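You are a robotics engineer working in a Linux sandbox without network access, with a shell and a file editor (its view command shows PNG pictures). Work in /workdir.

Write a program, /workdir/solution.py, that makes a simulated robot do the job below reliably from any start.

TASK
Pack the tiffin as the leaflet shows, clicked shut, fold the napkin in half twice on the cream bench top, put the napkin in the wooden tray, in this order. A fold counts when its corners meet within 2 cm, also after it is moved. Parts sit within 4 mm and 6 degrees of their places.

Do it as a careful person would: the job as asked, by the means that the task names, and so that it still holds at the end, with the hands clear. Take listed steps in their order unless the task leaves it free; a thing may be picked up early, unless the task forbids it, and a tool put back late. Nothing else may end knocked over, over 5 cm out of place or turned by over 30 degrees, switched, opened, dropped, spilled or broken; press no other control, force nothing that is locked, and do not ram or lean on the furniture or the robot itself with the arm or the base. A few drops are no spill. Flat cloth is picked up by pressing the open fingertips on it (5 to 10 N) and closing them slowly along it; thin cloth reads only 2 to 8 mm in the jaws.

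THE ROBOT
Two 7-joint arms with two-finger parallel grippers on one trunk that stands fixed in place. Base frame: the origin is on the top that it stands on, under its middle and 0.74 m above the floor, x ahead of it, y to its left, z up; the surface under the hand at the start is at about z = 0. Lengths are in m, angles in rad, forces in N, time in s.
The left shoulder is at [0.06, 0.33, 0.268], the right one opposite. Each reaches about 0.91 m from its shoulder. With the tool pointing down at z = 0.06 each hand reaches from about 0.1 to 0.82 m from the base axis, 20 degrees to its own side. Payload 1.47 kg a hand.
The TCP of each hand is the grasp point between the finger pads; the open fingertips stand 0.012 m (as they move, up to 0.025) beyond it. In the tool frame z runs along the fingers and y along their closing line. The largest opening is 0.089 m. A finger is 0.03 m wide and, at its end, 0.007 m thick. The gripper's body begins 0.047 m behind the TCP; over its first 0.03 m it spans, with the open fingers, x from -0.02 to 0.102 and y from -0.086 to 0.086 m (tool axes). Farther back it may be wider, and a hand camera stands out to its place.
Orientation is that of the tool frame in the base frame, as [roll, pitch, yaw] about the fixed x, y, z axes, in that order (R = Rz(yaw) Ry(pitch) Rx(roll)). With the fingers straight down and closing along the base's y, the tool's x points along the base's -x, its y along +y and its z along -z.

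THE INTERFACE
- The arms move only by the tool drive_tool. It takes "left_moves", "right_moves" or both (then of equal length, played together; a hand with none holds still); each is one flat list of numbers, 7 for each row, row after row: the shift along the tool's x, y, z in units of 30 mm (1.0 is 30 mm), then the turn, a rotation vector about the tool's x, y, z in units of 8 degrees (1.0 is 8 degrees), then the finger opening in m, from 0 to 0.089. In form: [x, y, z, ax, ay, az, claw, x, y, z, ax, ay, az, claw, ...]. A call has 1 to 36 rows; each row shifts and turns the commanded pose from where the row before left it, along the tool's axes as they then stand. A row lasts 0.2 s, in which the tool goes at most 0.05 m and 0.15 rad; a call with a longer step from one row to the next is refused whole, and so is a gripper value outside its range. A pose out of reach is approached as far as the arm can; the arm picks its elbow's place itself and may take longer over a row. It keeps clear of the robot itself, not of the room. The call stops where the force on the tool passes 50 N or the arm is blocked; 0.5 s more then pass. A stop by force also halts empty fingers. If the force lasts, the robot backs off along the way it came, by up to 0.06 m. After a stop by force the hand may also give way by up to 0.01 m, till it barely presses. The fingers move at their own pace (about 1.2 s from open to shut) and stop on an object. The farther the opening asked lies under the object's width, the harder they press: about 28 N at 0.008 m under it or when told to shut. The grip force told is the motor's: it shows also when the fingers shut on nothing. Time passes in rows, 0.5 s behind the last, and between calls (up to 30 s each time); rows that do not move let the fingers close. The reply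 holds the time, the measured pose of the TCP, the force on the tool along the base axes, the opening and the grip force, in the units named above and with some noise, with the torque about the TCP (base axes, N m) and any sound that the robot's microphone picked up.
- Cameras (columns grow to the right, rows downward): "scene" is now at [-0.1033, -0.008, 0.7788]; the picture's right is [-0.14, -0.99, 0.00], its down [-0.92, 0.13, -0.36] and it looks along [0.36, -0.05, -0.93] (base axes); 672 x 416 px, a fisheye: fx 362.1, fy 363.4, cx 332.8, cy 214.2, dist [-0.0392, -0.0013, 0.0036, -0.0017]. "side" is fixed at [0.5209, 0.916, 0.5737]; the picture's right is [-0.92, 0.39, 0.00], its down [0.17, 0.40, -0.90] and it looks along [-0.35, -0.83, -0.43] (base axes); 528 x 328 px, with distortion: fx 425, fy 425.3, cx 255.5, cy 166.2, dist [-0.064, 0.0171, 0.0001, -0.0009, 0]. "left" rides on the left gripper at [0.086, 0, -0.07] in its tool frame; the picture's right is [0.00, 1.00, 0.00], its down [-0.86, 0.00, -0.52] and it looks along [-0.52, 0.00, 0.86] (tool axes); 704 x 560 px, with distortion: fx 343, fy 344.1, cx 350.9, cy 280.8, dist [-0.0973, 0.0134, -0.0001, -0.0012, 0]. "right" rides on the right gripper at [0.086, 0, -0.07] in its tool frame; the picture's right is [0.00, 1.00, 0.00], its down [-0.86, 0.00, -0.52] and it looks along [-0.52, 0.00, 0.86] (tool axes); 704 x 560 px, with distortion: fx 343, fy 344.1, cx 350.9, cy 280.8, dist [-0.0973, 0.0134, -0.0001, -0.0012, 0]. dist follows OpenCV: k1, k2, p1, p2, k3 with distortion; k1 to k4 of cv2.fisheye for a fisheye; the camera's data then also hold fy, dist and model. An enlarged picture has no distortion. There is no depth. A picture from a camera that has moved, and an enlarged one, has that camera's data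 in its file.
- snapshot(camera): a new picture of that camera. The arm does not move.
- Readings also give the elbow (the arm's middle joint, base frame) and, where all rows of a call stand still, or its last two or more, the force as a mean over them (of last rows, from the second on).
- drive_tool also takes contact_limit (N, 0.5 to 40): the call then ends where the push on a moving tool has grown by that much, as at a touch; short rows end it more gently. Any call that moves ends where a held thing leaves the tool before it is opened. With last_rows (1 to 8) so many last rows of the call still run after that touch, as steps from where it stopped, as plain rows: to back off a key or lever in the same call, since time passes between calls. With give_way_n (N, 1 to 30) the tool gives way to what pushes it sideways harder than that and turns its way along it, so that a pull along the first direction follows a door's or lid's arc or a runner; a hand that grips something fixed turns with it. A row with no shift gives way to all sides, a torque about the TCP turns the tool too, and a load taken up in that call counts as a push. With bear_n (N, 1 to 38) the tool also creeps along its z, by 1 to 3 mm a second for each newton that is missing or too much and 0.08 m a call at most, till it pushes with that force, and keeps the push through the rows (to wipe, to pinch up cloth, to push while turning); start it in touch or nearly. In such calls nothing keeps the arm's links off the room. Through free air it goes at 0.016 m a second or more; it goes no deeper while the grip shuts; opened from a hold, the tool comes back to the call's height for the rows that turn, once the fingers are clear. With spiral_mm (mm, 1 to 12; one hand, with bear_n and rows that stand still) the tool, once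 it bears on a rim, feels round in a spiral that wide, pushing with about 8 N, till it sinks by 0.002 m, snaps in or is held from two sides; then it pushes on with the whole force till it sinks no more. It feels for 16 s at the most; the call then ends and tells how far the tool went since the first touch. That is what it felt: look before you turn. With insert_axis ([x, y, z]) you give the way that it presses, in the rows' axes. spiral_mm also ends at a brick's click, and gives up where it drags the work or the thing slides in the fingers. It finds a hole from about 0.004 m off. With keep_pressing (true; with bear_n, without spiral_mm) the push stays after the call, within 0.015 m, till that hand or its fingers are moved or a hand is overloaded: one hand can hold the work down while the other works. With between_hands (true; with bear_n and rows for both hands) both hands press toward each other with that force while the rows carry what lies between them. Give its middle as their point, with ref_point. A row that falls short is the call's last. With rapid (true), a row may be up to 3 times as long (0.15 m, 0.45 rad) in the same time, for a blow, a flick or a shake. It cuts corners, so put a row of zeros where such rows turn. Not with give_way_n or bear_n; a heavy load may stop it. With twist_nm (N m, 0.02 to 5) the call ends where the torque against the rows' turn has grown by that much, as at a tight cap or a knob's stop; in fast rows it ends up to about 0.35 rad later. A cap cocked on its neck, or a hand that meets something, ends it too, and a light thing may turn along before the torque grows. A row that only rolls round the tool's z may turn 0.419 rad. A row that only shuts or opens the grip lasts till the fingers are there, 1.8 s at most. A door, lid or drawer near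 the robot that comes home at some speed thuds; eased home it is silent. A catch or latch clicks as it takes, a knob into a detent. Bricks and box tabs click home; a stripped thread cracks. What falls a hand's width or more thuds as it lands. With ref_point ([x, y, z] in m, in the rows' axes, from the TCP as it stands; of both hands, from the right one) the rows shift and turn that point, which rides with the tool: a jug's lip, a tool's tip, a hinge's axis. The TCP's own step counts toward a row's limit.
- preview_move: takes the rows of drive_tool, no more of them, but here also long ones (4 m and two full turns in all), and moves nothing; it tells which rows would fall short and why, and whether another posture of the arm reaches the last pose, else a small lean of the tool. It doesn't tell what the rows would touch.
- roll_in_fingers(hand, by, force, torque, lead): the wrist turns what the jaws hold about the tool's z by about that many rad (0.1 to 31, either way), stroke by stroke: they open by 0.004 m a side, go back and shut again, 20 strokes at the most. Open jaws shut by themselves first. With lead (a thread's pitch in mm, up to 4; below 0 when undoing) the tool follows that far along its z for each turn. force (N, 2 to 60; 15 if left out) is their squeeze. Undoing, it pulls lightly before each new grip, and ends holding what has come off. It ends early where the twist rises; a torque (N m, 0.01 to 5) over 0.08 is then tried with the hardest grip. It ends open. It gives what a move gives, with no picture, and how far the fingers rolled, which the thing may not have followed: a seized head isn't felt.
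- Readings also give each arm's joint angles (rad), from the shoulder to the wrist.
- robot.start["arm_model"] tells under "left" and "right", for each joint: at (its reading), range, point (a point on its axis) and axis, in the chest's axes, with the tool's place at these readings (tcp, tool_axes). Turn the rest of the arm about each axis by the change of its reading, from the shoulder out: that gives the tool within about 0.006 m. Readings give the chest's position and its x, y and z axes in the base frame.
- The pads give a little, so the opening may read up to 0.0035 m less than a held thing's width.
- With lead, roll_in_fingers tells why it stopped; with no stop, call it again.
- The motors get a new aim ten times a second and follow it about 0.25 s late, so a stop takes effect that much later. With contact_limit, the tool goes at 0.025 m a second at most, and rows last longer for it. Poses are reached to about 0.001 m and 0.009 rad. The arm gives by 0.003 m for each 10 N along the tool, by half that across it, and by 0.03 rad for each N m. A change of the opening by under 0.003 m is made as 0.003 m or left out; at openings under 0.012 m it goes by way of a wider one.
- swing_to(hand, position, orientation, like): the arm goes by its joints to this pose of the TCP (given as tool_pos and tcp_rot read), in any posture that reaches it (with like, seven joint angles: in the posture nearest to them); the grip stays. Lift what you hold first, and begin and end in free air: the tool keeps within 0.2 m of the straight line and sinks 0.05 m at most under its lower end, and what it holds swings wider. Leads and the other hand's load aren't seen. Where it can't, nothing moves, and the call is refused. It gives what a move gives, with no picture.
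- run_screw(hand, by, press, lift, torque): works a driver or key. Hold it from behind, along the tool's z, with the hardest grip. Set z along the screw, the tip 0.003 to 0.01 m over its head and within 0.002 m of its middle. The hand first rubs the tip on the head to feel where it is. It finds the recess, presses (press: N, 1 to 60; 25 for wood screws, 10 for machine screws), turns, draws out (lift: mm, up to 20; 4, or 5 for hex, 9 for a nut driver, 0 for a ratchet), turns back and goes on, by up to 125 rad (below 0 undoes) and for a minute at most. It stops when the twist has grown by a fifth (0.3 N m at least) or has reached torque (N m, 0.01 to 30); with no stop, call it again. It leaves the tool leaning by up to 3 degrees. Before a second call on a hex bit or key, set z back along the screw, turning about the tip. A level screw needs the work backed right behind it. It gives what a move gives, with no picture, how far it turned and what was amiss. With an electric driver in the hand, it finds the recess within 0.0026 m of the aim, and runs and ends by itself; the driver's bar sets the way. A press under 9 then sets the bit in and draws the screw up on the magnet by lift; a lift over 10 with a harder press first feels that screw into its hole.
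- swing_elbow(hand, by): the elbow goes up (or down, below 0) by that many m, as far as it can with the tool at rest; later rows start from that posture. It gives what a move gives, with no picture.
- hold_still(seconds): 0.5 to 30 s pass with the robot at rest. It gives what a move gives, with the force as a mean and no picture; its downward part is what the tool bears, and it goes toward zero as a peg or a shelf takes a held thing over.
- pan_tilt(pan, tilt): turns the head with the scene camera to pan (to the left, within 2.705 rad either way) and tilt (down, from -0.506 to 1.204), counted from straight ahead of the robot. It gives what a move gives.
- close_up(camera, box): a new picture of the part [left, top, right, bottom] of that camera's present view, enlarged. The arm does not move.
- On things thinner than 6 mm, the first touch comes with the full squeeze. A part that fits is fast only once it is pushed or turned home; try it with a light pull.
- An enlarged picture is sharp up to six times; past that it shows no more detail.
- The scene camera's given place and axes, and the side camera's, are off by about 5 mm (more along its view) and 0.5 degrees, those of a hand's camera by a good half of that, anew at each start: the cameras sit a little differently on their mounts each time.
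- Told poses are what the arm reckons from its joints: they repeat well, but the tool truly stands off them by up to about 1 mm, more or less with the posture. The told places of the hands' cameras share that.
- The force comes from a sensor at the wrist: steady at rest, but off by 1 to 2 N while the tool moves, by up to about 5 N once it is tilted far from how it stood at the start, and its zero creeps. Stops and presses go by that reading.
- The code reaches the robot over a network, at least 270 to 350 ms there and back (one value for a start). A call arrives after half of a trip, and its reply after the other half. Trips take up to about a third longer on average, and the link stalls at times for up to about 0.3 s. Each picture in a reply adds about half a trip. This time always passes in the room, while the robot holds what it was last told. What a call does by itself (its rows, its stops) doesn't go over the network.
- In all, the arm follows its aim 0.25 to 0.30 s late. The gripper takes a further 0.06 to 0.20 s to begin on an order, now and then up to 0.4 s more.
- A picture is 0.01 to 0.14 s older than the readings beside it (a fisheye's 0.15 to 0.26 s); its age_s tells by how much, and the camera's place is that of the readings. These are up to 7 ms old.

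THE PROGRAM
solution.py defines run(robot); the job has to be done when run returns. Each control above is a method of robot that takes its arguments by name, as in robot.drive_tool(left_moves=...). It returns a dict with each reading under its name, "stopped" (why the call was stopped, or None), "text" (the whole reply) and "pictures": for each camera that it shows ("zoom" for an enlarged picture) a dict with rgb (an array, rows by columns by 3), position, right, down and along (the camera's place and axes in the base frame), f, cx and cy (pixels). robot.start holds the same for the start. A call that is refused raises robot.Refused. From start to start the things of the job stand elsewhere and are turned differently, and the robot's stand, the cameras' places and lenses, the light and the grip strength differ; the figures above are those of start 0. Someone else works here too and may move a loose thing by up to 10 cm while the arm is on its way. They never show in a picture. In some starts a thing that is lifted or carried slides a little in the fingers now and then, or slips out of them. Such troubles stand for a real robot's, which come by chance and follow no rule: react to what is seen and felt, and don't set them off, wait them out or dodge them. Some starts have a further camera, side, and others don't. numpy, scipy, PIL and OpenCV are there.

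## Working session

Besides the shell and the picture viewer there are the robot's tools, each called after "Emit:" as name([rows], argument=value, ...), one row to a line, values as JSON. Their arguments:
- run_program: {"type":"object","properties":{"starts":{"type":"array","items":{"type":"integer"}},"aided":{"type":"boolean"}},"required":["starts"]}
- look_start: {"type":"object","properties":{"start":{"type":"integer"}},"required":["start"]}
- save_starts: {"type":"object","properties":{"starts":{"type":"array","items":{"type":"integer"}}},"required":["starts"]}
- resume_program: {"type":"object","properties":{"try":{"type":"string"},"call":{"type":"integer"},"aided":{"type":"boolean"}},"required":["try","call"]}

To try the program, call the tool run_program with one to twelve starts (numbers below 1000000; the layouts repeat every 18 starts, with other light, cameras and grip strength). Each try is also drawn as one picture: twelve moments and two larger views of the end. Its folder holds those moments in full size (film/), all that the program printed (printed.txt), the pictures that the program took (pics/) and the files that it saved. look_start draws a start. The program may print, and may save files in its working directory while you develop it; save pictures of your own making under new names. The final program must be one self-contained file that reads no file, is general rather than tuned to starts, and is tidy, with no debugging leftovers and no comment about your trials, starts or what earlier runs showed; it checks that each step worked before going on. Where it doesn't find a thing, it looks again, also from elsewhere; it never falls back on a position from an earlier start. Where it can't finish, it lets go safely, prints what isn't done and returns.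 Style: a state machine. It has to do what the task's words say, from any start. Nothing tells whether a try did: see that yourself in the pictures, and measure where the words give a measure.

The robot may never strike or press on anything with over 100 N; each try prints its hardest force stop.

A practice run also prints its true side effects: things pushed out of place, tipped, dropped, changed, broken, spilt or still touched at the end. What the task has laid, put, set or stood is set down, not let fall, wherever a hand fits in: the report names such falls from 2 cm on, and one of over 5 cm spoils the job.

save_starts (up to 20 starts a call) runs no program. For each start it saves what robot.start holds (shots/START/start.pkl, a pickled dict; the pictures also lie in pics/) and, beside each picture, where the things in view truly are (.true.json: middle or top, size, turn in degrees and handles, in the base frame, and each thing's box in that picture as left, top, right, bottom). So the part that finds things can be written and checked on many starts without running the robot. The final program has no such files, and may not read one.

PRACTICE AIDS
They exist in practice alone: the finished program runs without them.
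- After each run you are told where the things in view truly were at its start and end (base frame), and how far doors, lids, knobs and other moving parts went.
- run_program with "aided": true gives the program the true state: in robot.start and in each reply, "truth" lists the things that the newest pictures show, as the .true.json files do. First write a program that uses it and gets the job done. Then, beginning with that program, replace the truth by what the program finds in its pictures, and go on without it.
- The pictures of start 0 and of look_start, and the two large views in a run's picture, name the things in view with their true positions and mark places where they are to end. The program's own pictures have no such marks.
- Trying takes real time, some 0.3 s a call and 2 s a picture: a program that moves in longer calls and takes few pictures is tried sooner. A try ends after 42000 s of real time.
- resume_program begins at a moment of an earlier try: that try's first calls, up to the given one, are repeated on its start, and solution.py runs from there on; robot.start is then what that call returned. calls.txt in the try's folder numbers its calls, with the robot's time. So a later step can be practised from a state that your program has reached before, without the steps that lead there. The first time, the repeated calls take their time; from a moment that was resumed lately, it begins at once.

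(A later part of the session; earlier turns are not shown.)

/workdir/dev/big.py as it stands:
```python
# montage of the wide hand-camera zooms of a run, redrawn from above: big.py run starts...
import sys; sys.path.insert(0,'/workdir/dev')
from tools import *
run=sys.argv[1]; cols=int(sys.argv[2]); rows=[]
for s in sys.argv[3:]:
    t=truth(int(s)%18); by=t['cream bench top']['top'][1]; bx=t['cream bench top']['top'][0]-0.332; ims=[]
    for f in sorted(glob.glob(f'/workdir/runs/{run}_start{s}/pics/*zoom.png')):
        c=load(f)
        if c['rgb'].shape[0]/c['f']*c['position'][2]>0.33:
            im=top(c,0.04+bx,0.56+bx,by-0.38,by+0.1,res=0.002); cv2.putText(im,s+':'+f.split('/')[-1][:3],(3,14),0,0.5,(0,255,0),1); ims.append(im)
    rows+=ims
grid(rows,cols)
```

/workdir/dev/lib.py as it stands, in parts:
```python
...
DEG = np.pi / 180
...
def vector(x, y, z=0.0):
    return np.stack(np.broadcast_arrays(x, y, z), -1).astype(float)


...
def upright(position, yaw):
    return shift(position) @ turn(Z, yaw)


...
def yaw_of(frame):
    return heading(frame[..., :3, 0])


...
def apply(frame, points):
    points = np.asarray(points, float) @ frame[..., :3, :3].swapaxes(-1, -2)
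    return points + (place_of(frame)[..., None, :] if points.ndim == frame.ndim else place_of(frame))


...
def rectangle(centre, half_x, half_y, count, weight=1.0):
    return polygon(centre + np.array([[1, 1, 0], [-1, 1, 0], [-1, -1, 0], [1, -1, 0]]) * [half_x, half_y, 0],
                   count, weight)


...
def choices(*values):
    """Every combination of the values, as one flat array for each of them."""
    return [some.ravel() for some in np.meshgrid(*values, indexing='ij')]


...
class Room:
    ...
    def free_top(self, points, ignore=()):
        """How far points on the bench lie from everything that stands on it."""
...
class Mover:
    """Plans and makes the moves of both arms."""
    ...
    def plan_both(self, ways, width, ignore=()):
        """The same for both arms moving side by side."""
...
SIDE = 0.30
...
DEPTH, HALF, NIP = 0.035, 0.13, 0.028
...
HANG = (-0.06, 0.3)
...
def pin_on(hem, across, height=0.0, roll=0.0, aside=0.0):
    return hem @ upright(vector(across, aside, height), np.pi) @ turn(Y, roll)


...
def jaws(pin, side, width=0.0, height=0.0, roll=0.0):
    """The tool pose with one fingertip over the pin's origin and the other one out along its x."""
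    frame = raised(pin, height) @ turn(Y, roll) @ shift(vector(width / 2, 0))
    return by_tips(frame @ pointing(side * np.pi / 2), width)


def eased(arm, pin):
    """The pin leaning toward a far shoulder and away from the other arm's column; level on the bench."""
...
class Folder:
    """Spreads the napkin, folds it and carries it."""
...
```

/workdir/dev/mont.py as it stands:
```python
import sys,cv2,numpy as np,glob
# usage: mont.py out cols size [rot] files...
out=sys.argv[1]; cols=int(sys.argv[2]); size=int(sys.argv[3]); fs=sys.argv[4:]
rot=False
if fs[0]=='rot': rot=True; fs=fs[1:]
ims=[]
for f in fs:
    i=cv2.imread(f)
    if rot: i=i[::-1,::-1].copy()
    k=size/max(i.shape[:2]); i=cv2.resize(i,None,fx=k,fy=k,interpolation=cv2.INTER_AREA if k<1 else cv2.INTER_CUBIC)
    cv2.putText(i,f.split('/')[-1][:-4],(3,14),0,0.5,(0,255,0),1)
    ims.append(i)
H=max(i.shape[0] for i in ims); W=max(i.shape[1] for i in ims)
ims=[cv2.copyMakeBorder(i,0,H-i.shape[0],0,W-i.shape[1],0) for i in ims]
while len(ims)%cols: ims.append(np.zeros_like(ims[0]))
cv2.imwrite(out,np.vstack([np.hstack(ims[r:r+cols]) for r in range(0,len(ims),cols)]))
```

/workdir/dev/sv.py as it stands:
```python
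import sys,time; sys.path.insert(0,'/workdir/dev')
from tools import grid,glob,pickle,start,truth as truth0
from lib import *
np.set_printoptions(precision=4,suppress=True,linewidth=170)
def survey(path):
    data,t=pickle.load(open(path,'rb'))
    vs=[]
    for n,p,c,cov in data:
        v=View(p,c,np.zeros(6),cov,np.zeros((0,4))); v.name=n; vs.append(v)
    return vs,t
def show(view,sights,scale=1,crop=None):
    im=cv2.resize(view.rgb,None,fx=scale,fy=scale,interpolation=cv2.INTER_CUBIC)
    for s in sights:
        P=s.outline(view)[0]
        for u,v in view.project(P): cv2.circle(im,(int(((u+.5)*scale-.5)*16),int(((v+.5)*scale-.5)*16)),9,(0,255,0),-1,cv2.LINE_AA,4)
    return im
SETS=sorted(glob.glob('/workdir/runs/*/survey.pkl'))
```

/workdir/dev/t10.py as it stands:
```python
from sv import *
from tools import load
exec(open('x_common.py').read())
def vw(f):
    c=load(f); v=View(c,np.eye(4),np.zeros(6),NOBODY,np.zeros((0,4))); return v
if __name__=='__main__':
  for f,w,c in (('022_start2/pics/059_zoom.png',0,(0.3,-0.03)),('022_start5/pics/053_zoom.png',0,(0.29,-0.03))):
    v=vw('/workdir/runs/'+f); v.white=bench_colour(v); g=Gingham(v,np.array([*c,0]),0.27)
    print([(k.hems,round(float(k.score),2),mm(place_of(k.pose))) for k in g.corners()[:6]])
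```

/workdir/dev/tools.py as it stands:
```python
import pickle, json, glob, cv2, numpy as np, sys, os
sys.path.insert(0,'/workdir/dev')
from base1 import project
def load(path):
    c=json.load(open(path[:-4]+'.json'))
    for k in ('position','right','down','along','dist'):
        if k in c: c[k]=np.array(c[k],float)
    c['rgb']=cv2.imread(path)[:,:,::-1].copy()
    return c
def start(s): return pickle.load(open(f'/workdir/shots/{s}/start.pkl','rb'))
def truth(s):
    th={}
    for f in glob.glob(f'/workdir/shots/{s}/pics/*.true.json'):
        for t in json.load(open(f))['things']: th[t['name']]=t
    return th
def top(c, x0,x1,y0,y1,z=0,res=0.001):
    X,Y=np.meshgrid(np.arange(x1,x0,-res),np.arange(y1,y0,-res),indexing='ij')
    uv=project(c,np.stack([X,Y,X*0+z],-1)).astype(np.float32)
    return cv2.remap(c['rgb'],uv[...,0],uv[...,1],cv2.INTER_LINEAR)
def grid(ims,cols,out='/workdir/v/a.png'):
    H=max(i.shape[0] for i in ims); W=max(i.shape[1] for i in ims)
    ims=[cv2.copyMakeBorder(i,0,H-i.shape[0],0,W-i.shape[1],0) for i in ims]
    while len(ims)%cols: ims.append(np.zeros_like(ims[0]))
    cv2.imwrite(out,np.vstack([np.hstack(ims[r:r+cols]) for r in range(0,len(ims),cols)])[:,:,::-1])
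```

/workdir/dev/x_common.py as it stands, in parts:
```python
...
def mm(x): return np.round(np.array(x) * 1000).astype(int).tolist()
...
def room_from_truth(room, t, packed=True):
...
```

Emit:
run_program(starts=[0,1,2,5,12,17], aided=true)

```text
start 0: the program ran to its end; ended at 154 s after 51 calls; force stops 0; side effects: none; picture: runs/046_start0/film.png
truly, at the start (base frame, m): tiffin carrier middle [0.337, -0.1, 0.077], turned -47.0 degrees; yellow tin middle [0.459, 0.267, 0.029], turned -85.0 degrees; green tin middle [0.467, 0.115, 0.029], turned -90.0 degrees; red tin middle [0.35, 0.235, 0.029], turned -90.0 degrees; pickle pot middle [0.26, 0.272, 0.022], turned -90.0 degrees; steel cover middle [0.35, 0.115, 0.022], turned -90.0 degrees; tiffin spoon middle [0.209, 0.27, 0.066], turned -90.0 degrees; salt pot middle [0.26, 0.208, 0.027], turned -90.0 degrees; pickle lid middle [0.26, 0.145, 0.016], turned 90.0 degrees; carrying handle middle [0.113, 0.155, 0.007], turned -118.0 degrees; salt lid middle [0.26, 0.077, 0.016], turned 90.0 degrees; napkin middle [0.356, -0.279, 0.014], its own corners [[0.338, -0.331, 0.001], [0.257, -0.278, 0.03], [0.316, -0.133, 0.001], [0.498, -0.3, 0.0]], 40% lying open; cream bench top top [0.332, -0.175, 0.0], turned 90.0 degrees; napkin tray top [0.311, -0.555, 0.005], turned -101.0 degrees; leaflet middle [0.589, -0.278, 0.133], turned -95.0 degrees; yellow chopping board middle [0.352, 0.175, 0.023], turned -90.0 degrees
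truly, at the end (base frame, m): tiffin carrier middle [0.337, -0.1, 0.077], turned -47.0 degrees; yellow tin middle [0.459, 0.267, 0.029], turned -85.0 degrees; green tin middle [0.467, 0.115, 0.029], turned -90.0 degrees; red tin middle [0.35, 0.235, 0.029], turned -90.0 degrees; pickle pot middle [0.26, 0.272, 0.022], turned -90.0 degrees; steel cover middle [0.35, 0.115, 0.022], turned -90.0 degrees; tiffin spoon middle [0.209, 0.27, 0.066], turned -90.0 degrees; salt pot middle [0.26, 0.208, 0.027], turned -90.0 degrees; pickle lid middle [0.26, 0.145, 0.016], turned 90.0 degrees; carrying handle middle [0.113, 0.155, 0.007], turned -118.0 degrees; salt lid middle [0.26, 0.077, 0.016], turned 90.0 degrees; napkin middle [0.29, -0.244, 0.002], its own corners [[0.442, -0.192, 0.002], [0.14, -0.197, 0.003], [0.145, -0.16, 0.001], [0.445, -0.186, 0.001]], 47% lying open; cream bench top top [0.332, -0.175, 0.0], turned 90.0 degrees; napkin tray top [0.311, -0.555, 0.005], turned -101.0 degrees; leaflet middle [0.589, -0.278, 0.133], turned -95.0 degrees; wooden tray middle [0.311, -0.555, 0.011], turned -101.0 degrees
6 [(0.87, 2, 8), (0.75, 3, 11)] site [305, -185] -90 (-1, -1) [[329, -210], [435, -320]]; w [0.0016, 0.0021]; hang True 0.1275; 
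89 [(0.87, 0, 6), (0.85, 1, 4), (0.78, 2, 78)] site [305, -185] -90 (-1, -1) [[177, -209], [437, -201]]; w [0.0023, 0.0016]; hang True 0.135; under [0.84, 0.76] 299 [5, -12]; back [[33,146,1],[23,-154,1],[-12,-148,1],[5,150,2]]; done [0.17, 0.37] [[50, -7], [2, 2]] [[11, -153], [3, 154]] [[9,149,2],[0,-153,3],[-37,-146,1],[4,152,1]]
EXC ['1226, in second_fold', '1210, in take', '692, in choose'] there is no room for the second fold

start 1: the program ran to its end; ended at 147 s after 53 calls; force stops 0; side effects: none; picture: runs/046_start1/film.png
truly, at the start (base frame, m): tiffin carrier middle [0.271, 0.029, 0.077], turned -91.0 degrees; yellow tin middle [0.462, 0.327, 0.029], turned -92.0 degrees; green tin middle [0.457, 0.207, 0.029], turned -92.0 degrees; red tin middle [0.345, 0.332, 0.029], turned -92.0 degrees; pickle pot middle [0.257, 0.372, 0.022], turned -92.0 degrees; steel cover middle [0.336, 0.185, 0.022], turned 90.0 degrees; tiffin spoon middle [0.206, 0.372, 0.066], turned -92.0 degrees; salt pot middle [0.254, 0.308, 0.027], turned -92.0 degrees; pickle lid middle [0.251, 0.245, 0.016], turned 88.0 degrees; carrying handle middle [0.156, 0.197, 0.014], turned 128.0 degrees; salt lid middle [0.249, 0.177, 0.016], turned 88.0 degrees; napkin middle [0.356, -0.18, 0.014], its own corners [[0.338, -0.231, 0.001], [0.256, -0.178, 0.03], [0.315, -0.033, 0.001], [0.505, -0.216, 0.003]], 41% lying open; cream bench top top [0.332, -0.075, 0.0], turned 90.0 degrees; napkin tray top [0.317, -0.454, 0.005], turned -84.0 degrees; leaflet middle [0.603, -0.175, 0.133], turned -87.0 degrees; yellow chopping board middle [0.345, 0.272, 0.023], turned -92.0 degrees
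truly, at the end (base frame, m): tiffin carrier middle [0.271, 0.029, 0.077], turned -91.0 degrees; yellow tin middle [0.462, 0.327, 0.029], turned -92.0 degrees; green tin middle [0.457, 0.207, 0.029], turned -92.0 degrees; red tin middle [0.345, 0.332, 0.029], turned -92.0 degrees; pickle pot middle [0.257, 0.372, 0.022], turned -92.0 degrees; steel cover middle [0.336, 0.185, 0.022], turned 90.0 degrees; tiffin spoon middle [0.206, 0.372, 0.066], turned -92.0 degrees; salt pot middle [0.254, 0.308, 0.027], turned -92.0 degrees; pickle lid middle [0.251, 0.245, 0.016], turned 88.0 degrees; carrying handle middle [0.156, 0.197, 0.014], turned 128.0 degrees; salt lid middle [0.249, 0.177, 0.016], turned 88.0 degrees; napkin middle [0.325, -0.182, 0.003], its own corners [[0.468, -0.186, 0.016], [0.19, -0.097, 0.002], [0.186, -0.085, 0.001], [0.473, -0.174, 0.001]], 46% lying open; cream bench top top [0.332, -0.075, 0.0], turned 90.0 degrees; napkin tray top [0.317, -0.454, 0.005], turned -84.0 degrees; leaflet middle [0.603, -0.175, 0.133], turned -87.0 degrees; wooden tray middle [0.317, -0.454, 0.011], turned -84.0 degrees
6 [(0.87, 2, 4), (0.8, 3, 3)] site [320, -129] -100 (1, 1) [[333, -99], [433, -221]]; w [0.0021, 0.0021]; hang True 0.1313; 
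84 [(0.87, 1, 3), (0.86, 0, 2)] site [320, -129] -100 (1, 1) [[188, -131], [442, -165]]; w [0.0021, 0.0023]; hang True 0.1339; under [0.8, 0.74] 307 [5, 10]; back [[22,150,4],[13,-136,2],[-1,-152,1],[17,149,1]]; done [0.58, 0.15] [[9, -4], [-8, 30]] [[11, -151], [-12, 145]] [[2,148,16],[9,-144,2],[-1,-152,1],[-11,148,1]]
EXC ['1226, in second_fold', '1210, in take', '692, in choose'] there is no room for the second fold

start 2: the program ran to its end; ended at 252 s after 80 calls; force stops 0; side effects: none; picture: runs/046_start2/film.png
truly, at the start (base frame, m): tiffin carrier middle [0.328, 0.181, 0.077], turned -31.0 degrees; yellow tin middle [0.467, 0.535, 0.029], turned -90.0 degrees; green tin middle [0.467, 0.415, 0.029], turned -90.0 degrees; red tin middle [0.35, 0.535, 0.029], turned -90.0 degrees; pickle pot middle [0.26, 0.572, 0.022], turned -90.0 degrees; steel cover middle [0.35, 0.415, 0.022], turned -90.0 degrees; tiffin spoon middle [0.209, 0.57, 0.066], turned -90.0 degrees; salt pot middle [0.26, 0.508, 0.027], turned -90.0 degrees; pickle lid middle [0.26, 0.445, 0.016], turned 90.0 degrees; carrying handle middle [0.17, 0.498, 0.015], turned 160.0 degrees; salt lid middle [0.26, 0.377, 0.016], turned 90.0 degrees; napkin middle [0.355, 0.018, 0.015], its own corners [[0.338, -0.031, 0.001], [0.257, 0.022, 0.03], [0.317, 0.166, 0.009], [0.483, -0.006, 0.001]], 41% lying open; cream bench top top [0.332, 0.125, 0.0], turned 90.0 degrees; napkin tray top [0.319, -0.227, 0.005], turned -88.0 degrees; leaflet middle [0.598, 0.008, 0.133], turned -87.0 degrees; red tape gun middle [0.241, 0.939, 0.029], turned 10.0 degrees
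truly, at the end (base frame, m): tiffin carrier middle [0.328, 0.181, 0.077], turned -31.0 degrees; yellow tin middle [0.467, 0.535, 0.029], turned -90.0 degrees; green tin middle [0.467, 0.415, 0.029], turned -90.0 degrees; red tin middle [0.35, 0.535, 0.029], turned -90.0 degrees; pickle pot middle [0.26, 0.572, 0.022], turned -90.0 degrees; steel cover middle [0.35, 0.415, 0.022], turned -90.0 degrees; tiffin spoon middle [0.209, 0.57, 0.066], turned -90.0 degrees; salt pot middle [0.26, 0.508, 0.027], turned -90.0 degrees; pickle lid middle [0.26, 0.445, 0.016], turned 90.0 degrees; carrying handle middle [0.17, 0.498, 0.015], turned 160.0 degrees; salt lid middle [0.26, 0.377, 0.016], turned 90.0 degrees; napkin middle [0.273, -0.039, 0.004], its own corners [[0.428, -0.048, 0.002], [0.13, -0.054, 0.014], [0.11, 0.05, 0.001], [0.388, 0.049, 0.001]], 57% lying open; cream bench top top [0.332, 0.125, 0.0], turned 90.0 degrees; napkin tray top [0.319, -0.227, 0.005], turned -88.0 degrees; leaflet middle [0.598, 0.008, 0.133], turned -87.0 degrees
4 [(0.86, 2, 8), (0.75, 3, 22)] site [290, 68] -90 (-1, -1) [[329, 103], [435, -21]]; w [0.0016, 0.0023]; hang True 0.124; 
78 [(0.87, 0, 2), (0.66, 1, 25)] site [290, 68] -90 (-1, -1) [[170, 23], [428, 16]]; w [0.002, 0.0016]; hang True 0.1381; 
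136 [(0.84, 2, 5), (0.71, 3, 24)] site [290, 68] -90 (-1, -1) [[154, 25], [419, 4]]; w [0.0023, 0.002]; hang True 0.1375; 
195 [(0.84, 0, 4), (0.68, 1, 10)] site [290, 68] -90 (-1, -1) [[173, -16], [436, -20]]; w [0.0023, 0.0023]; hang True 0.1337;

start 5: the program ran to its end; ended at 141 s after 51 calls; force stops 0; side effects: none; picture: runs/046_start5/film.png
truly, at the start (base frame, m): tiffin carrier middle [0.271, 0.188, 0.077], turned -104.0 degrees; yellow tin middle [0.459, 0.515, 0.029], turned -94.0 degrees; green tin middle [0.451, 0.395, 0.029], turned -94.0 degrees; red tin middle [0.343, 0.523, 0.029], turned -94.0 degrees; pickle pot middle [0.255, 0.566, 0.022], turned -94.0 degrees; steel cover middle [0.334, 0.403, 0.022], turned -94.0 degrees; tiffin spoon middle [0.204, 0.568, 0.066], turned -94.0 degrees; salt pot middle [0.251, 0.502, 0.027], turned -94.0 degrees; pickle lid middle [0.246, 0.44, 0.016], turned 86.0 degrees; carrying handle middle [0.153, 0.507, 0.014], turned 143.0 degrees; salt lid middle [0.242, 0.372, 0.016], turned 86.0 degrees; napkin middle [0.356, 0.021, 0.014], its own corners [[0.338, -0.031, 0.001], [0.256, 0.022, 0.03], [0.314, 0.165, 0.01], [0.506, -0.016, 0.003]], 42% lying open; cream bench top top [0.332, 0.125, 0.0], turned 90.0 degrees; napkin tray top [0.326, -0.224, 0.005], turned -88.0 degrees; leaflet middle [0.615, 0.078, 0.133], turned -91.0 degrees; red tape gun middle [0.241, 0.939, 0.029], turned 10.0 degrees
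truly, at the end (base frame, m): tiffin carrier middle [0.271, 0.188, 0.077], turned -104.0 degrees; yellow tin middle [0.459, 0.515, 0.029], turned -94.0 degrees; green tin middle [0.451, 0.395, 0.029], turned -94.0 degrees; red tin middle [0.343, 0.523, 0.029], turned -94.0 degrees; pickle pot middle [0.255, 0.566, 0.022], turned -94.0 degrees; steel cover middle [0.334, 0.403, 0.022], turned -94.0 degrees; tiffin spoon middle [0.204, 0.568, 0.066], turned -94.0 degrees; salt pot middle [0.251, 0.502, 0.027], turned -94.0 degrees; pickle lid middle [0.246, 0.44, 0.016], turned 86.0 degrees; carrying handle middle [0.153, 0.507, 0.014], turned 143.0 degrees; salt lid middle [0.242, 0.372, 0.016], turned 86.0 degrees; napkin middle [0.282, 0.002, 0.004], its own corners [[0.433, 0.038, 0.008], [0.136, 0.035, 0.003], [0.127, 0.046, 0.001], [0.43, 0.045, 0.001]], 44% lying open; cream bench top top [0.332, 0.125, 0.0], turned 90.0 degrees; napkin tray top [0.326, -0.224, 0.005], turned -88.0 degrees; wooden tray middle [0.326, -0.224, 0.011], turned -88.0 degrees; yellow chopping board middle [0.34, 0.463, 0.023], turned -94.0 degrees
4 [(0.84, 2, 8), (0.77, 3, 1)] site [290, 71] -90 (-1, -1) [[331, 86], [432, -20]]; w [0.002, 0.002]; hang True 0.1324; 
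82 [(0.87, 0, 2), (0.84, 1, 4)] site [290, 71] -90 (-1, -1) [[157, 43], [411, 58]]; w [0.002, 0.002]; hang True 0.1337; under [0.73, 0.85] 305 [28, -8]; back [[36,151,2],[24,-151,2],[-1,-156,1],[22,148,1]]; done [0.16, 0.17] [[28, -8], [2, 21]] [[7, -150], [-3, 148]] [[5,151,8],[8,-146,3],[-4,-155,1],[-2,148,1]]
EXC ['1226, in second_fold', '1210, in take', '692, in choose'] there is no room for the second fold

start 12: the program ran to its end; ended at 90 s after 26 calls; force stops 0; side effects: none; picture: runs/046_start12/film.png
truly, at the start (base frame, m): tiffin carrier middle [0.382, 0.0, 0.077], turned 0.0 degrees; yellow tin middle [0.467, 0.335, 0.029], turned -90.0 degrees; green tin middle [0.467, 0.215, 0.029], turned -90.0 degrees; red tin middle [0.35, 0.335, 0.029], turned -90.0 degrees; pickle pot middle [0.266, 0.383, 0.022], turned 99.0 degrees; steel cover middle [0.35, 0.215, 0.022], turned -90.0 degrees; tiffin spoon middle [0.209, 0.37, 0.066], turned -90.0 degrees; salt pot middle [0.24, 0.308, 0.027], turned -13.0 degrees; pickle lid middle [0.26, 0.245, 0.016], turned 90.0 degrees; carrying handle middle [0.142, 0.204, 0.011], turned -7.0 degrees; salt lid middle [0.26, 0.177, 0.016], turned 90.0 degrees; napkin middle [0.356, -0.179, 0.014], its own corners [[0.338, -0.231, 0.001], [0.256, -0.178, 0.03], [0.315, -0.035, 0.001], [0.507, -0.215, 0.002]], 41% lying open; cream bench top top [0.332, -0.075, 0.0], turned 90.0 degrees; napkin tray top [0.326, -0.447, 0.005], turned -89.0 degrees; leaflet middle [0.593, -0.118, 0.133], turned -84.0 degrees; yellow chopping board middle [0.352, 0.275, 0.023], turned -90.0 degrees
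truly, at the end (base frame, m): tiffin carrier middle [0.382, 0.0, 0.077], turned 0.0 degrees; yellow tin middle [0.467, 0.335, 0.029], turned -90.0 degrees; green tin middle [0.467, 0.215, 0.029], turned -90.0 degrees; red tin middle [0.35, 0.335, 0.029], turned -90.0 degrees; pickle pot middle [0.266, 0.383, 0.022], turned 99.0 degrees; steel cover middle [0.35, 0.215, 0.022], turned -90.0 degrees; tiffin spoon middle [0.209, 0.37, 0.066], turned -90.0 degrees; salt pot middle [0.24, 0.308, 0.027], turned -13.0 degrees; pickle lid middle [0.26, 0.245, 0.016], turned 90.0 degrees; carrying handle middle [0.142, 0.204, 0.011], turned -7.0 degrees; salt lid middle [0.26, 0.177, 0.016], turned 90.0 degrees; napkin middle [0.232, -0.192, 0.002], its own corners [[0.42, -0.156, 0.002], [0.156, -0.022, 0.001], [0.104, -0.114, 0.003], [0.35, -0.284, 0.006]], 62% lying open; cream bench top top [0.332, -0.075, 0.0], turned 90.0 degrees; napkin tray top [0.326, -0.447, 0.005], turned -89.0 degrees; leaflet middle [0.593, -0.118, 0.133], turned -84.0 degrees; yellow chopping board middle [0.352, 0.275, 0.023], turned -90.0 degrees
5 [(0.85, 2, 7), (0.76, 3, 4)] site [290, -107] -120 (-1, -1) [[329, -115], [441, -219]]; w [0.002, 0.002]; hang True 0.1281; 
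80 [(0.86, 0, 4), (0.79, 1, 6)] EXC ['1184, in first_fold', '1124, in reach_for'] the hands find no room to take the napkin
85 [(0.86, 0, 4), (0.79, 1, 6)] EXC ['1184, in first_fold', '1124, in reach_for'] the hands find no room to take the napkin
89 [(0.86, 0, 4), (0.79, 1, 5)] EXC ['1184, in first_fold', '1124, in reach_for'] the hands find no room to take the napkin

start 17: the program ran to its end; ended at 219 s after 81 calls; force stops 0; side effects: none; picture: runs/046_start17/film.png
truly, at the start (base frame, m): tiffin carrier middle [0.309, 0.25, 0.077], turned -102.0 degrees; yellow tin middle [0.417, 0.585, 0.029], turned -90.0 degrees; green tin middle [0.417, 0.465, 0.029], turned -90.0 degrees; red tin middle [0.307, 0.613, 0.029], turned 103.0 degrees; pickle pot middle [0.21, 0.622, 0.022], turned -90.0 degrees; steel cover middle [0.307, 0.505, 0.022], turned -91.0 degrees; tiffin spoon middle [0.159, 0.62, 0.066], turned -90.0 degrees; salt pot middle [0.206, 0.509, 0.027], turned -4.0 degrees; pickle lid middle [0.295, 0.403, 0.016], turned 152.0 degrees; carrying handle middle [0.098, 0.454, 0.012], turned -44.0 degrees; salt lid middle [0.21, 0.427, 0.016], turned 90.0 degrees; napkin middle [0.306, 0.07, 0.015], its own corners [[0.288, 0.019, 0.001], [0.206, 0.072, 0.03], [0.262, 0.203, 0.031], [0.458, 0.036, 0.003]], 39% lying open; cream bench top top [0.282, 0.175, 0.0], turned 90.0 degrees; napkin tray top [0.264, -0.183, 0.005], turned -85.0 degrees; leaflet middle [0.555, 0.062, 0.133], turned -91.0 degrees; wooden tray middle [0.264, -0.183, 0.011], turned -85.0 degrees
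truly, at the end (base frame, m): tiffin carrier middle [0.309, 0.25, 0.077], turned -102.0 degrees; yellow tin middle [0.417, 0.585, 0.029], turned -90.0 degrees; green tin middle [0.417, 0.465, 0.029], turned -90.0 degrees; red tin middle [0.307, 0.613, 0.029], turned 103.0 degrees; pickle pot middle [0.21, 0.622, 0.022], turned -90.0 degrees; steel cover middle [0.307, 0.505, 0.022], turned -91.0 degrees; tiffin spoon middle [0.159, 0.62, 0.066], turned -90.0 degrees; salt pot middle [0.206, 0.509, 0.027], turned -4.0 degrees; pickle lid middle [0.295, 0.403, 0.016], turned 152.0 degrees; carrying handle middle [0.098, 0.454, 0.012], turned -44.0 degrees; salt lid middle [0.21, 0.427, 0.016], turned 90.0 degrees; napkin middle [0.264, -0.156, 0.011], its own corners [[0.317, -0.071, 0.023], [0.318, -0.098, 0.006], [0.288, -0.092, 0.006], [0.322, -0.086, 0.017]], 25% lying open; cream bench top top [0.282, 0.175, 0.0], turned 90.0 degrees; napkin tray top [0.264, -0.183, 0.005], turned -85.0 degrees; wooden tray middle [0.264, -0.183, 0.011], turned -85.0 degrees; leaflet middle [0.555, 0.062, 0.133], turned -91.0 degrees
4 [(0.81, 3, 3), (0.73, 2, 32)] site [260, 112] -90 (-1, -1) [[281, 124], [394, 30]]; w [0.0024, 0.0024]; hang True 0.13; 
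86 [(0.86, 0, 5), (0.82, 1, 6), (0.78, 3, 31), (0.76, 2, 33)] site [260, 112] -90 (-1, -1) [[125, 59], [379, 88]]; w [0.0015, 0.002]; hang True 0.1392; under [0.84, 0.8] 299 [-16, 7]; back [[27,148,1],[20,-145,1],[-1,-151,2],[-3,151,2]]; done [0.42, 0.25] [[30, -6], [29, 3]] [[18, -137], [2, 133]] [[13,155,1],[7,-142,2],[-11,-146,1],[-3,152,2]]
w [0.0032]; over right 1 1 [[12,-111,39],[-7,-148,2],[-10,-153,1],[44,-88,4]]; done2 0.06 [14, 15] [10, -141] [[17,-144,44],[-7,-148,2],[-10,-153,1],[39,-84,5]] 85
crease 20; w [0.0092]; hung left [[-31,2,-11],[29,0,6],[39,-6,-6],[-37,5,11]]; EXC ['1259, in stow', '1067, in look_down', '806, in rest'] there is no clear way for the arm
```

```bash
cd /workdir && python3 dev/big.py 046 5 0 1 2 5 12 17
```

```text
(no output)
```

View /workdir/v/a.png

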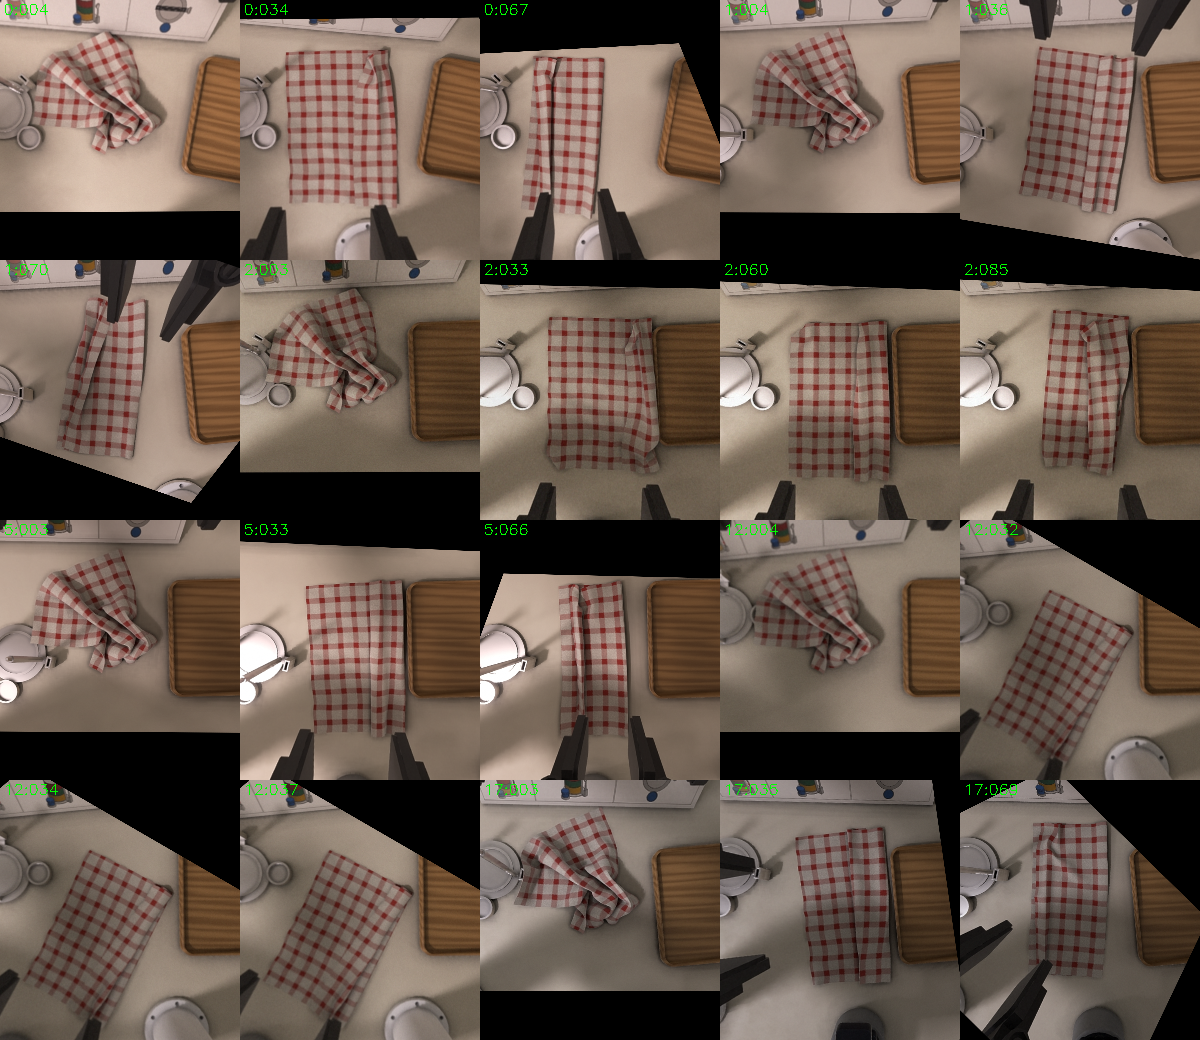

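```bash
cd /workdir && for s in 0 5; do ls runs/046_start$s/pics | grep png | tr '\n' ' ' | tail -c 420; echo; done; python3 dev/mont.py v/a.png 4 330 $(for s in 0 5 1; do ls runs/046_start$s/pics/*zoom.png | tail -3; ls runs/046_start$s/pics/*scene.png | tail -1; done); python3 -c "
import cv2,numpy as np
i=cv2.imread('v/a.png'); cv2.imwrite('v/a.png',(255*(i/255.)**0.7).astype(np.uint8))"
```

```text
000_left.png 000_right.png 000_scene.png 000_side.png 004_zoom.png 034_zoom.png 042_zoom.png 043_zoom.png 055_zoom.png 056_zoom.png 059_scene.png 067_zoom.png 069_scene.png 
000_left.png 000_right.png 000_scene.png 000_side.png 003_zoom.png 033_zoom.png 041_zoom.png 042_zoom.png 055_zoom.png 056_zoom.png 058_scene.png 066_zoom.png 067_scene.png 
```

View /workdir/v/a.png

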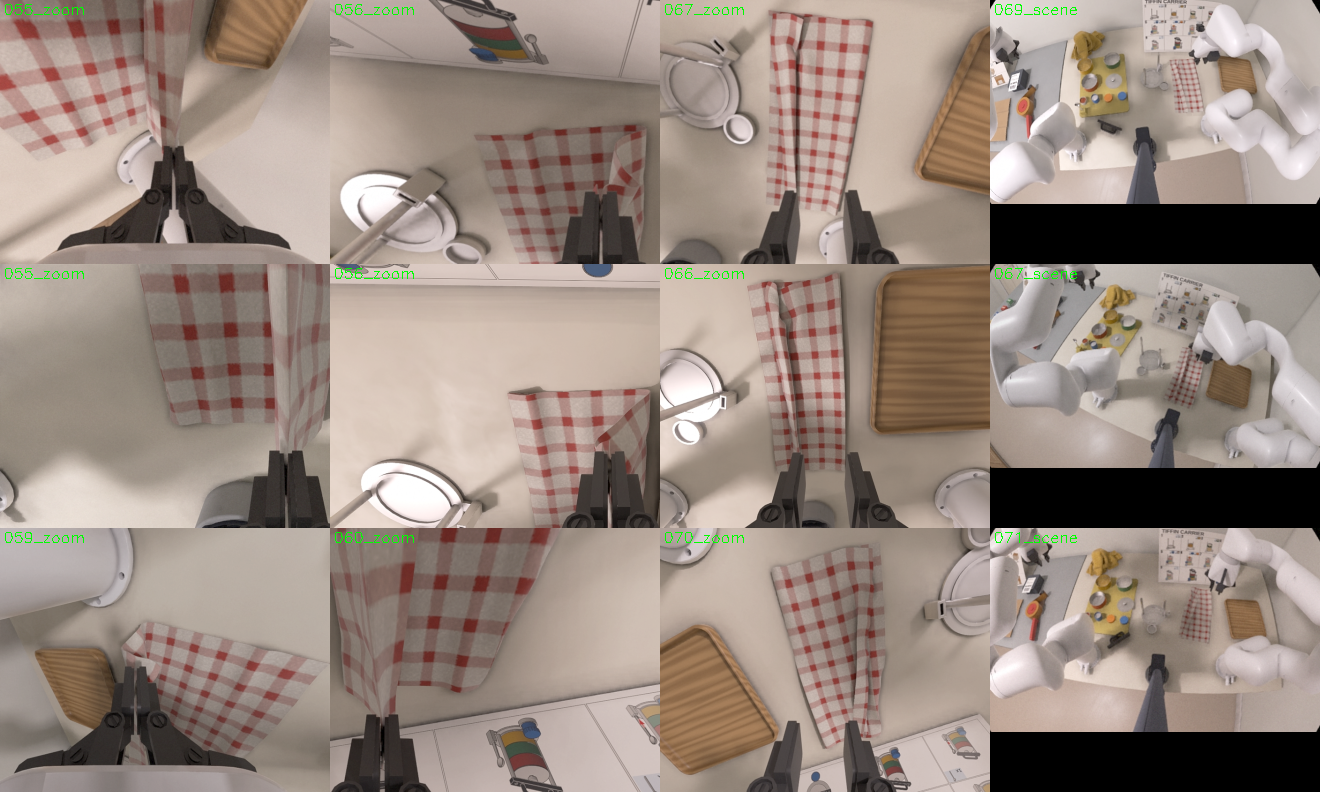

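```bash
cd /workdir
cat > dev/t17.py <<'E'
from t10 import *
import lib; lib.mm=mm
class Rb: pass
for s in map(int,sys.argv[1:]):
  t=truth0(s); t.setdefault('yellow chopping board',{'centre':[0.35,t['cream bench top']['top'][1]+0.35],'yaw':-90})
  if 'napkin tray' not in t: continue
  rb=Rb(); rb.start=start(s); m=Mover(rb); C=room_from_truth(m.room,t); f=Folder(m,None)
  outline = np.vstack([rectangle(0.085 * X, half, SIDE / 2, 12)[:, :3] for half in (0.09, 0.03)])
  x, y, yaw = choices(np.arange(0.2, 0.48, 0.015), m.room.tray[1, 3] + np.arange(0.15, 0.55, 0.015), np.arange(-150, -40, 10) * DEG)
  sites = upright(vector(x, y), yaw); room = m.room.free_top(apply(sites, outline)).min(1); sites, room = sites[room > 0], room[room > 0]
  print(s, len(sites),end=' ')
  for far,half in ((0.22,0.13),(0.22,0.11),(0.19,0.11)):
    out=[]
    for sides in ((-1,-1),(1,1),(1,-1)):
      W=[[jaws(eased(arm, pin_on(sites, *p, aside=a)), side) for p in [HANG,(-0.06,0.26),(far,0.265-far),(0.15,0.2),(0.15,0.05)]] for arm,a,side in zip(m.arms,(-half,0.13),sides)]
      gaps = m.plan_both(W, NIP)[0]
      me = np.where(gaps > 0, np.minimum(gaps, 0.02) + np.minimum(room, 0.02), -1); i = me.argmax()
      if gaps[i]>0: out.append((me[i],f'{sides} n={(gaps > 0).sum()} {mm(sites[i][:2, 3])} {round(yaw_of(sites[i]) / DEG)} g{mm(gaps[i])} r{mm(room[i])}'))
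    print('|',max(out)[1] if out else '-',end=' ')
  print()
E
cd dev && (timeout 570 python3 t17.py 0 6 1 2 4 5 > /tmp/o1 & timeout 570 python3 t17.py 17 12 10 11 3 7 > /tmp/o2; wait; cat /tmp/o1 /tmp/o2)
```

```text
0 172 | (-1, -1) n=2 [335, -165] -90 g6 r2 | (-1, -1) n=6 [335, -180] -100 g6 r13 | (-1, -1) n=31 [335, -195] -100 g20 r12 
6 249 | - | (-1, -1) n=2 [320, -176] -90 g2 r6 | (-1, -1) n=16 [305, -191] -90 g7 r18 
1 419 | (-1, -1) n=74 [305, -79] -90 g19 r24 | (-1, -1) n=64 [320, -94] -100 g19 r29 | (1, 1) n=128 [260, -79] -90 g20 r25 
2 135 | (1, 1) n=42 [260, 88] -90 g21 r23 | (-1, -1) n=47 [230, 88] -90 g17 r22 | (-1, -1) n=44 [230, 88] -90 g17 r22 
4 341 | (-1, -1) n=58 [305, -79] -90 g19 r22 | (-1, -1) n=60 [320, -94] -100 g19 r24 | (1, 1) n=130 [260, -79] -90 g20 r22 
5 96 | (1, 1) n=28 [275, 91] -90 g22 r12 | (-1, -1) n=29 [230, 91] -90 g18 r12 | (-1, -1) n=29 [230, 91] -90 g18 r12 
17 157 | (-1, -1) n=39 [275, 132] -90 g22 r18 | (-1, -1) n=40 [245, 147] -90 g21 r18 | (-1, -1) n=49 [245, 147] -90 g21 r18 
12 365 | (1, 1) n=23 [335, -87] -130 g23 r19 | (1, 1) n=31 [320, -87] -130 g20 r22 | (1, 1) n=112 [275, -57] -120 g21 r21 
10 264 | (-1, -1) n=49 [335, -83] -100 g20 r14 | (-1, -1) n=45 [320, -83] -100 g16 r17 | (1, 1) n=87 [290, -83] -100 g23 r22 
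11 361 | (-1, -1) n=51 [335, -96] -100 g17 r20 | (-1, -1) n=44 [320, -96] -100 g18 r24 | (1, 1) n=92 [305, -96] -100 g23 r26 
3 243 | (1, 1) n=55 [260, 90] -90 g22 r27 | (-1, -1) n=80 [275, 105] -100 g22 r21 | (-1, -1) n=82 [275, 105] -100 g31 r21 
7 496 | (1, 1) n=110 [260, 55] -90 g22 r27 | (-1, -1) n=167 [275, 70] -100 g22 r21 | (1, 1) n=162 [335, 100] -120 g28 r27 
```

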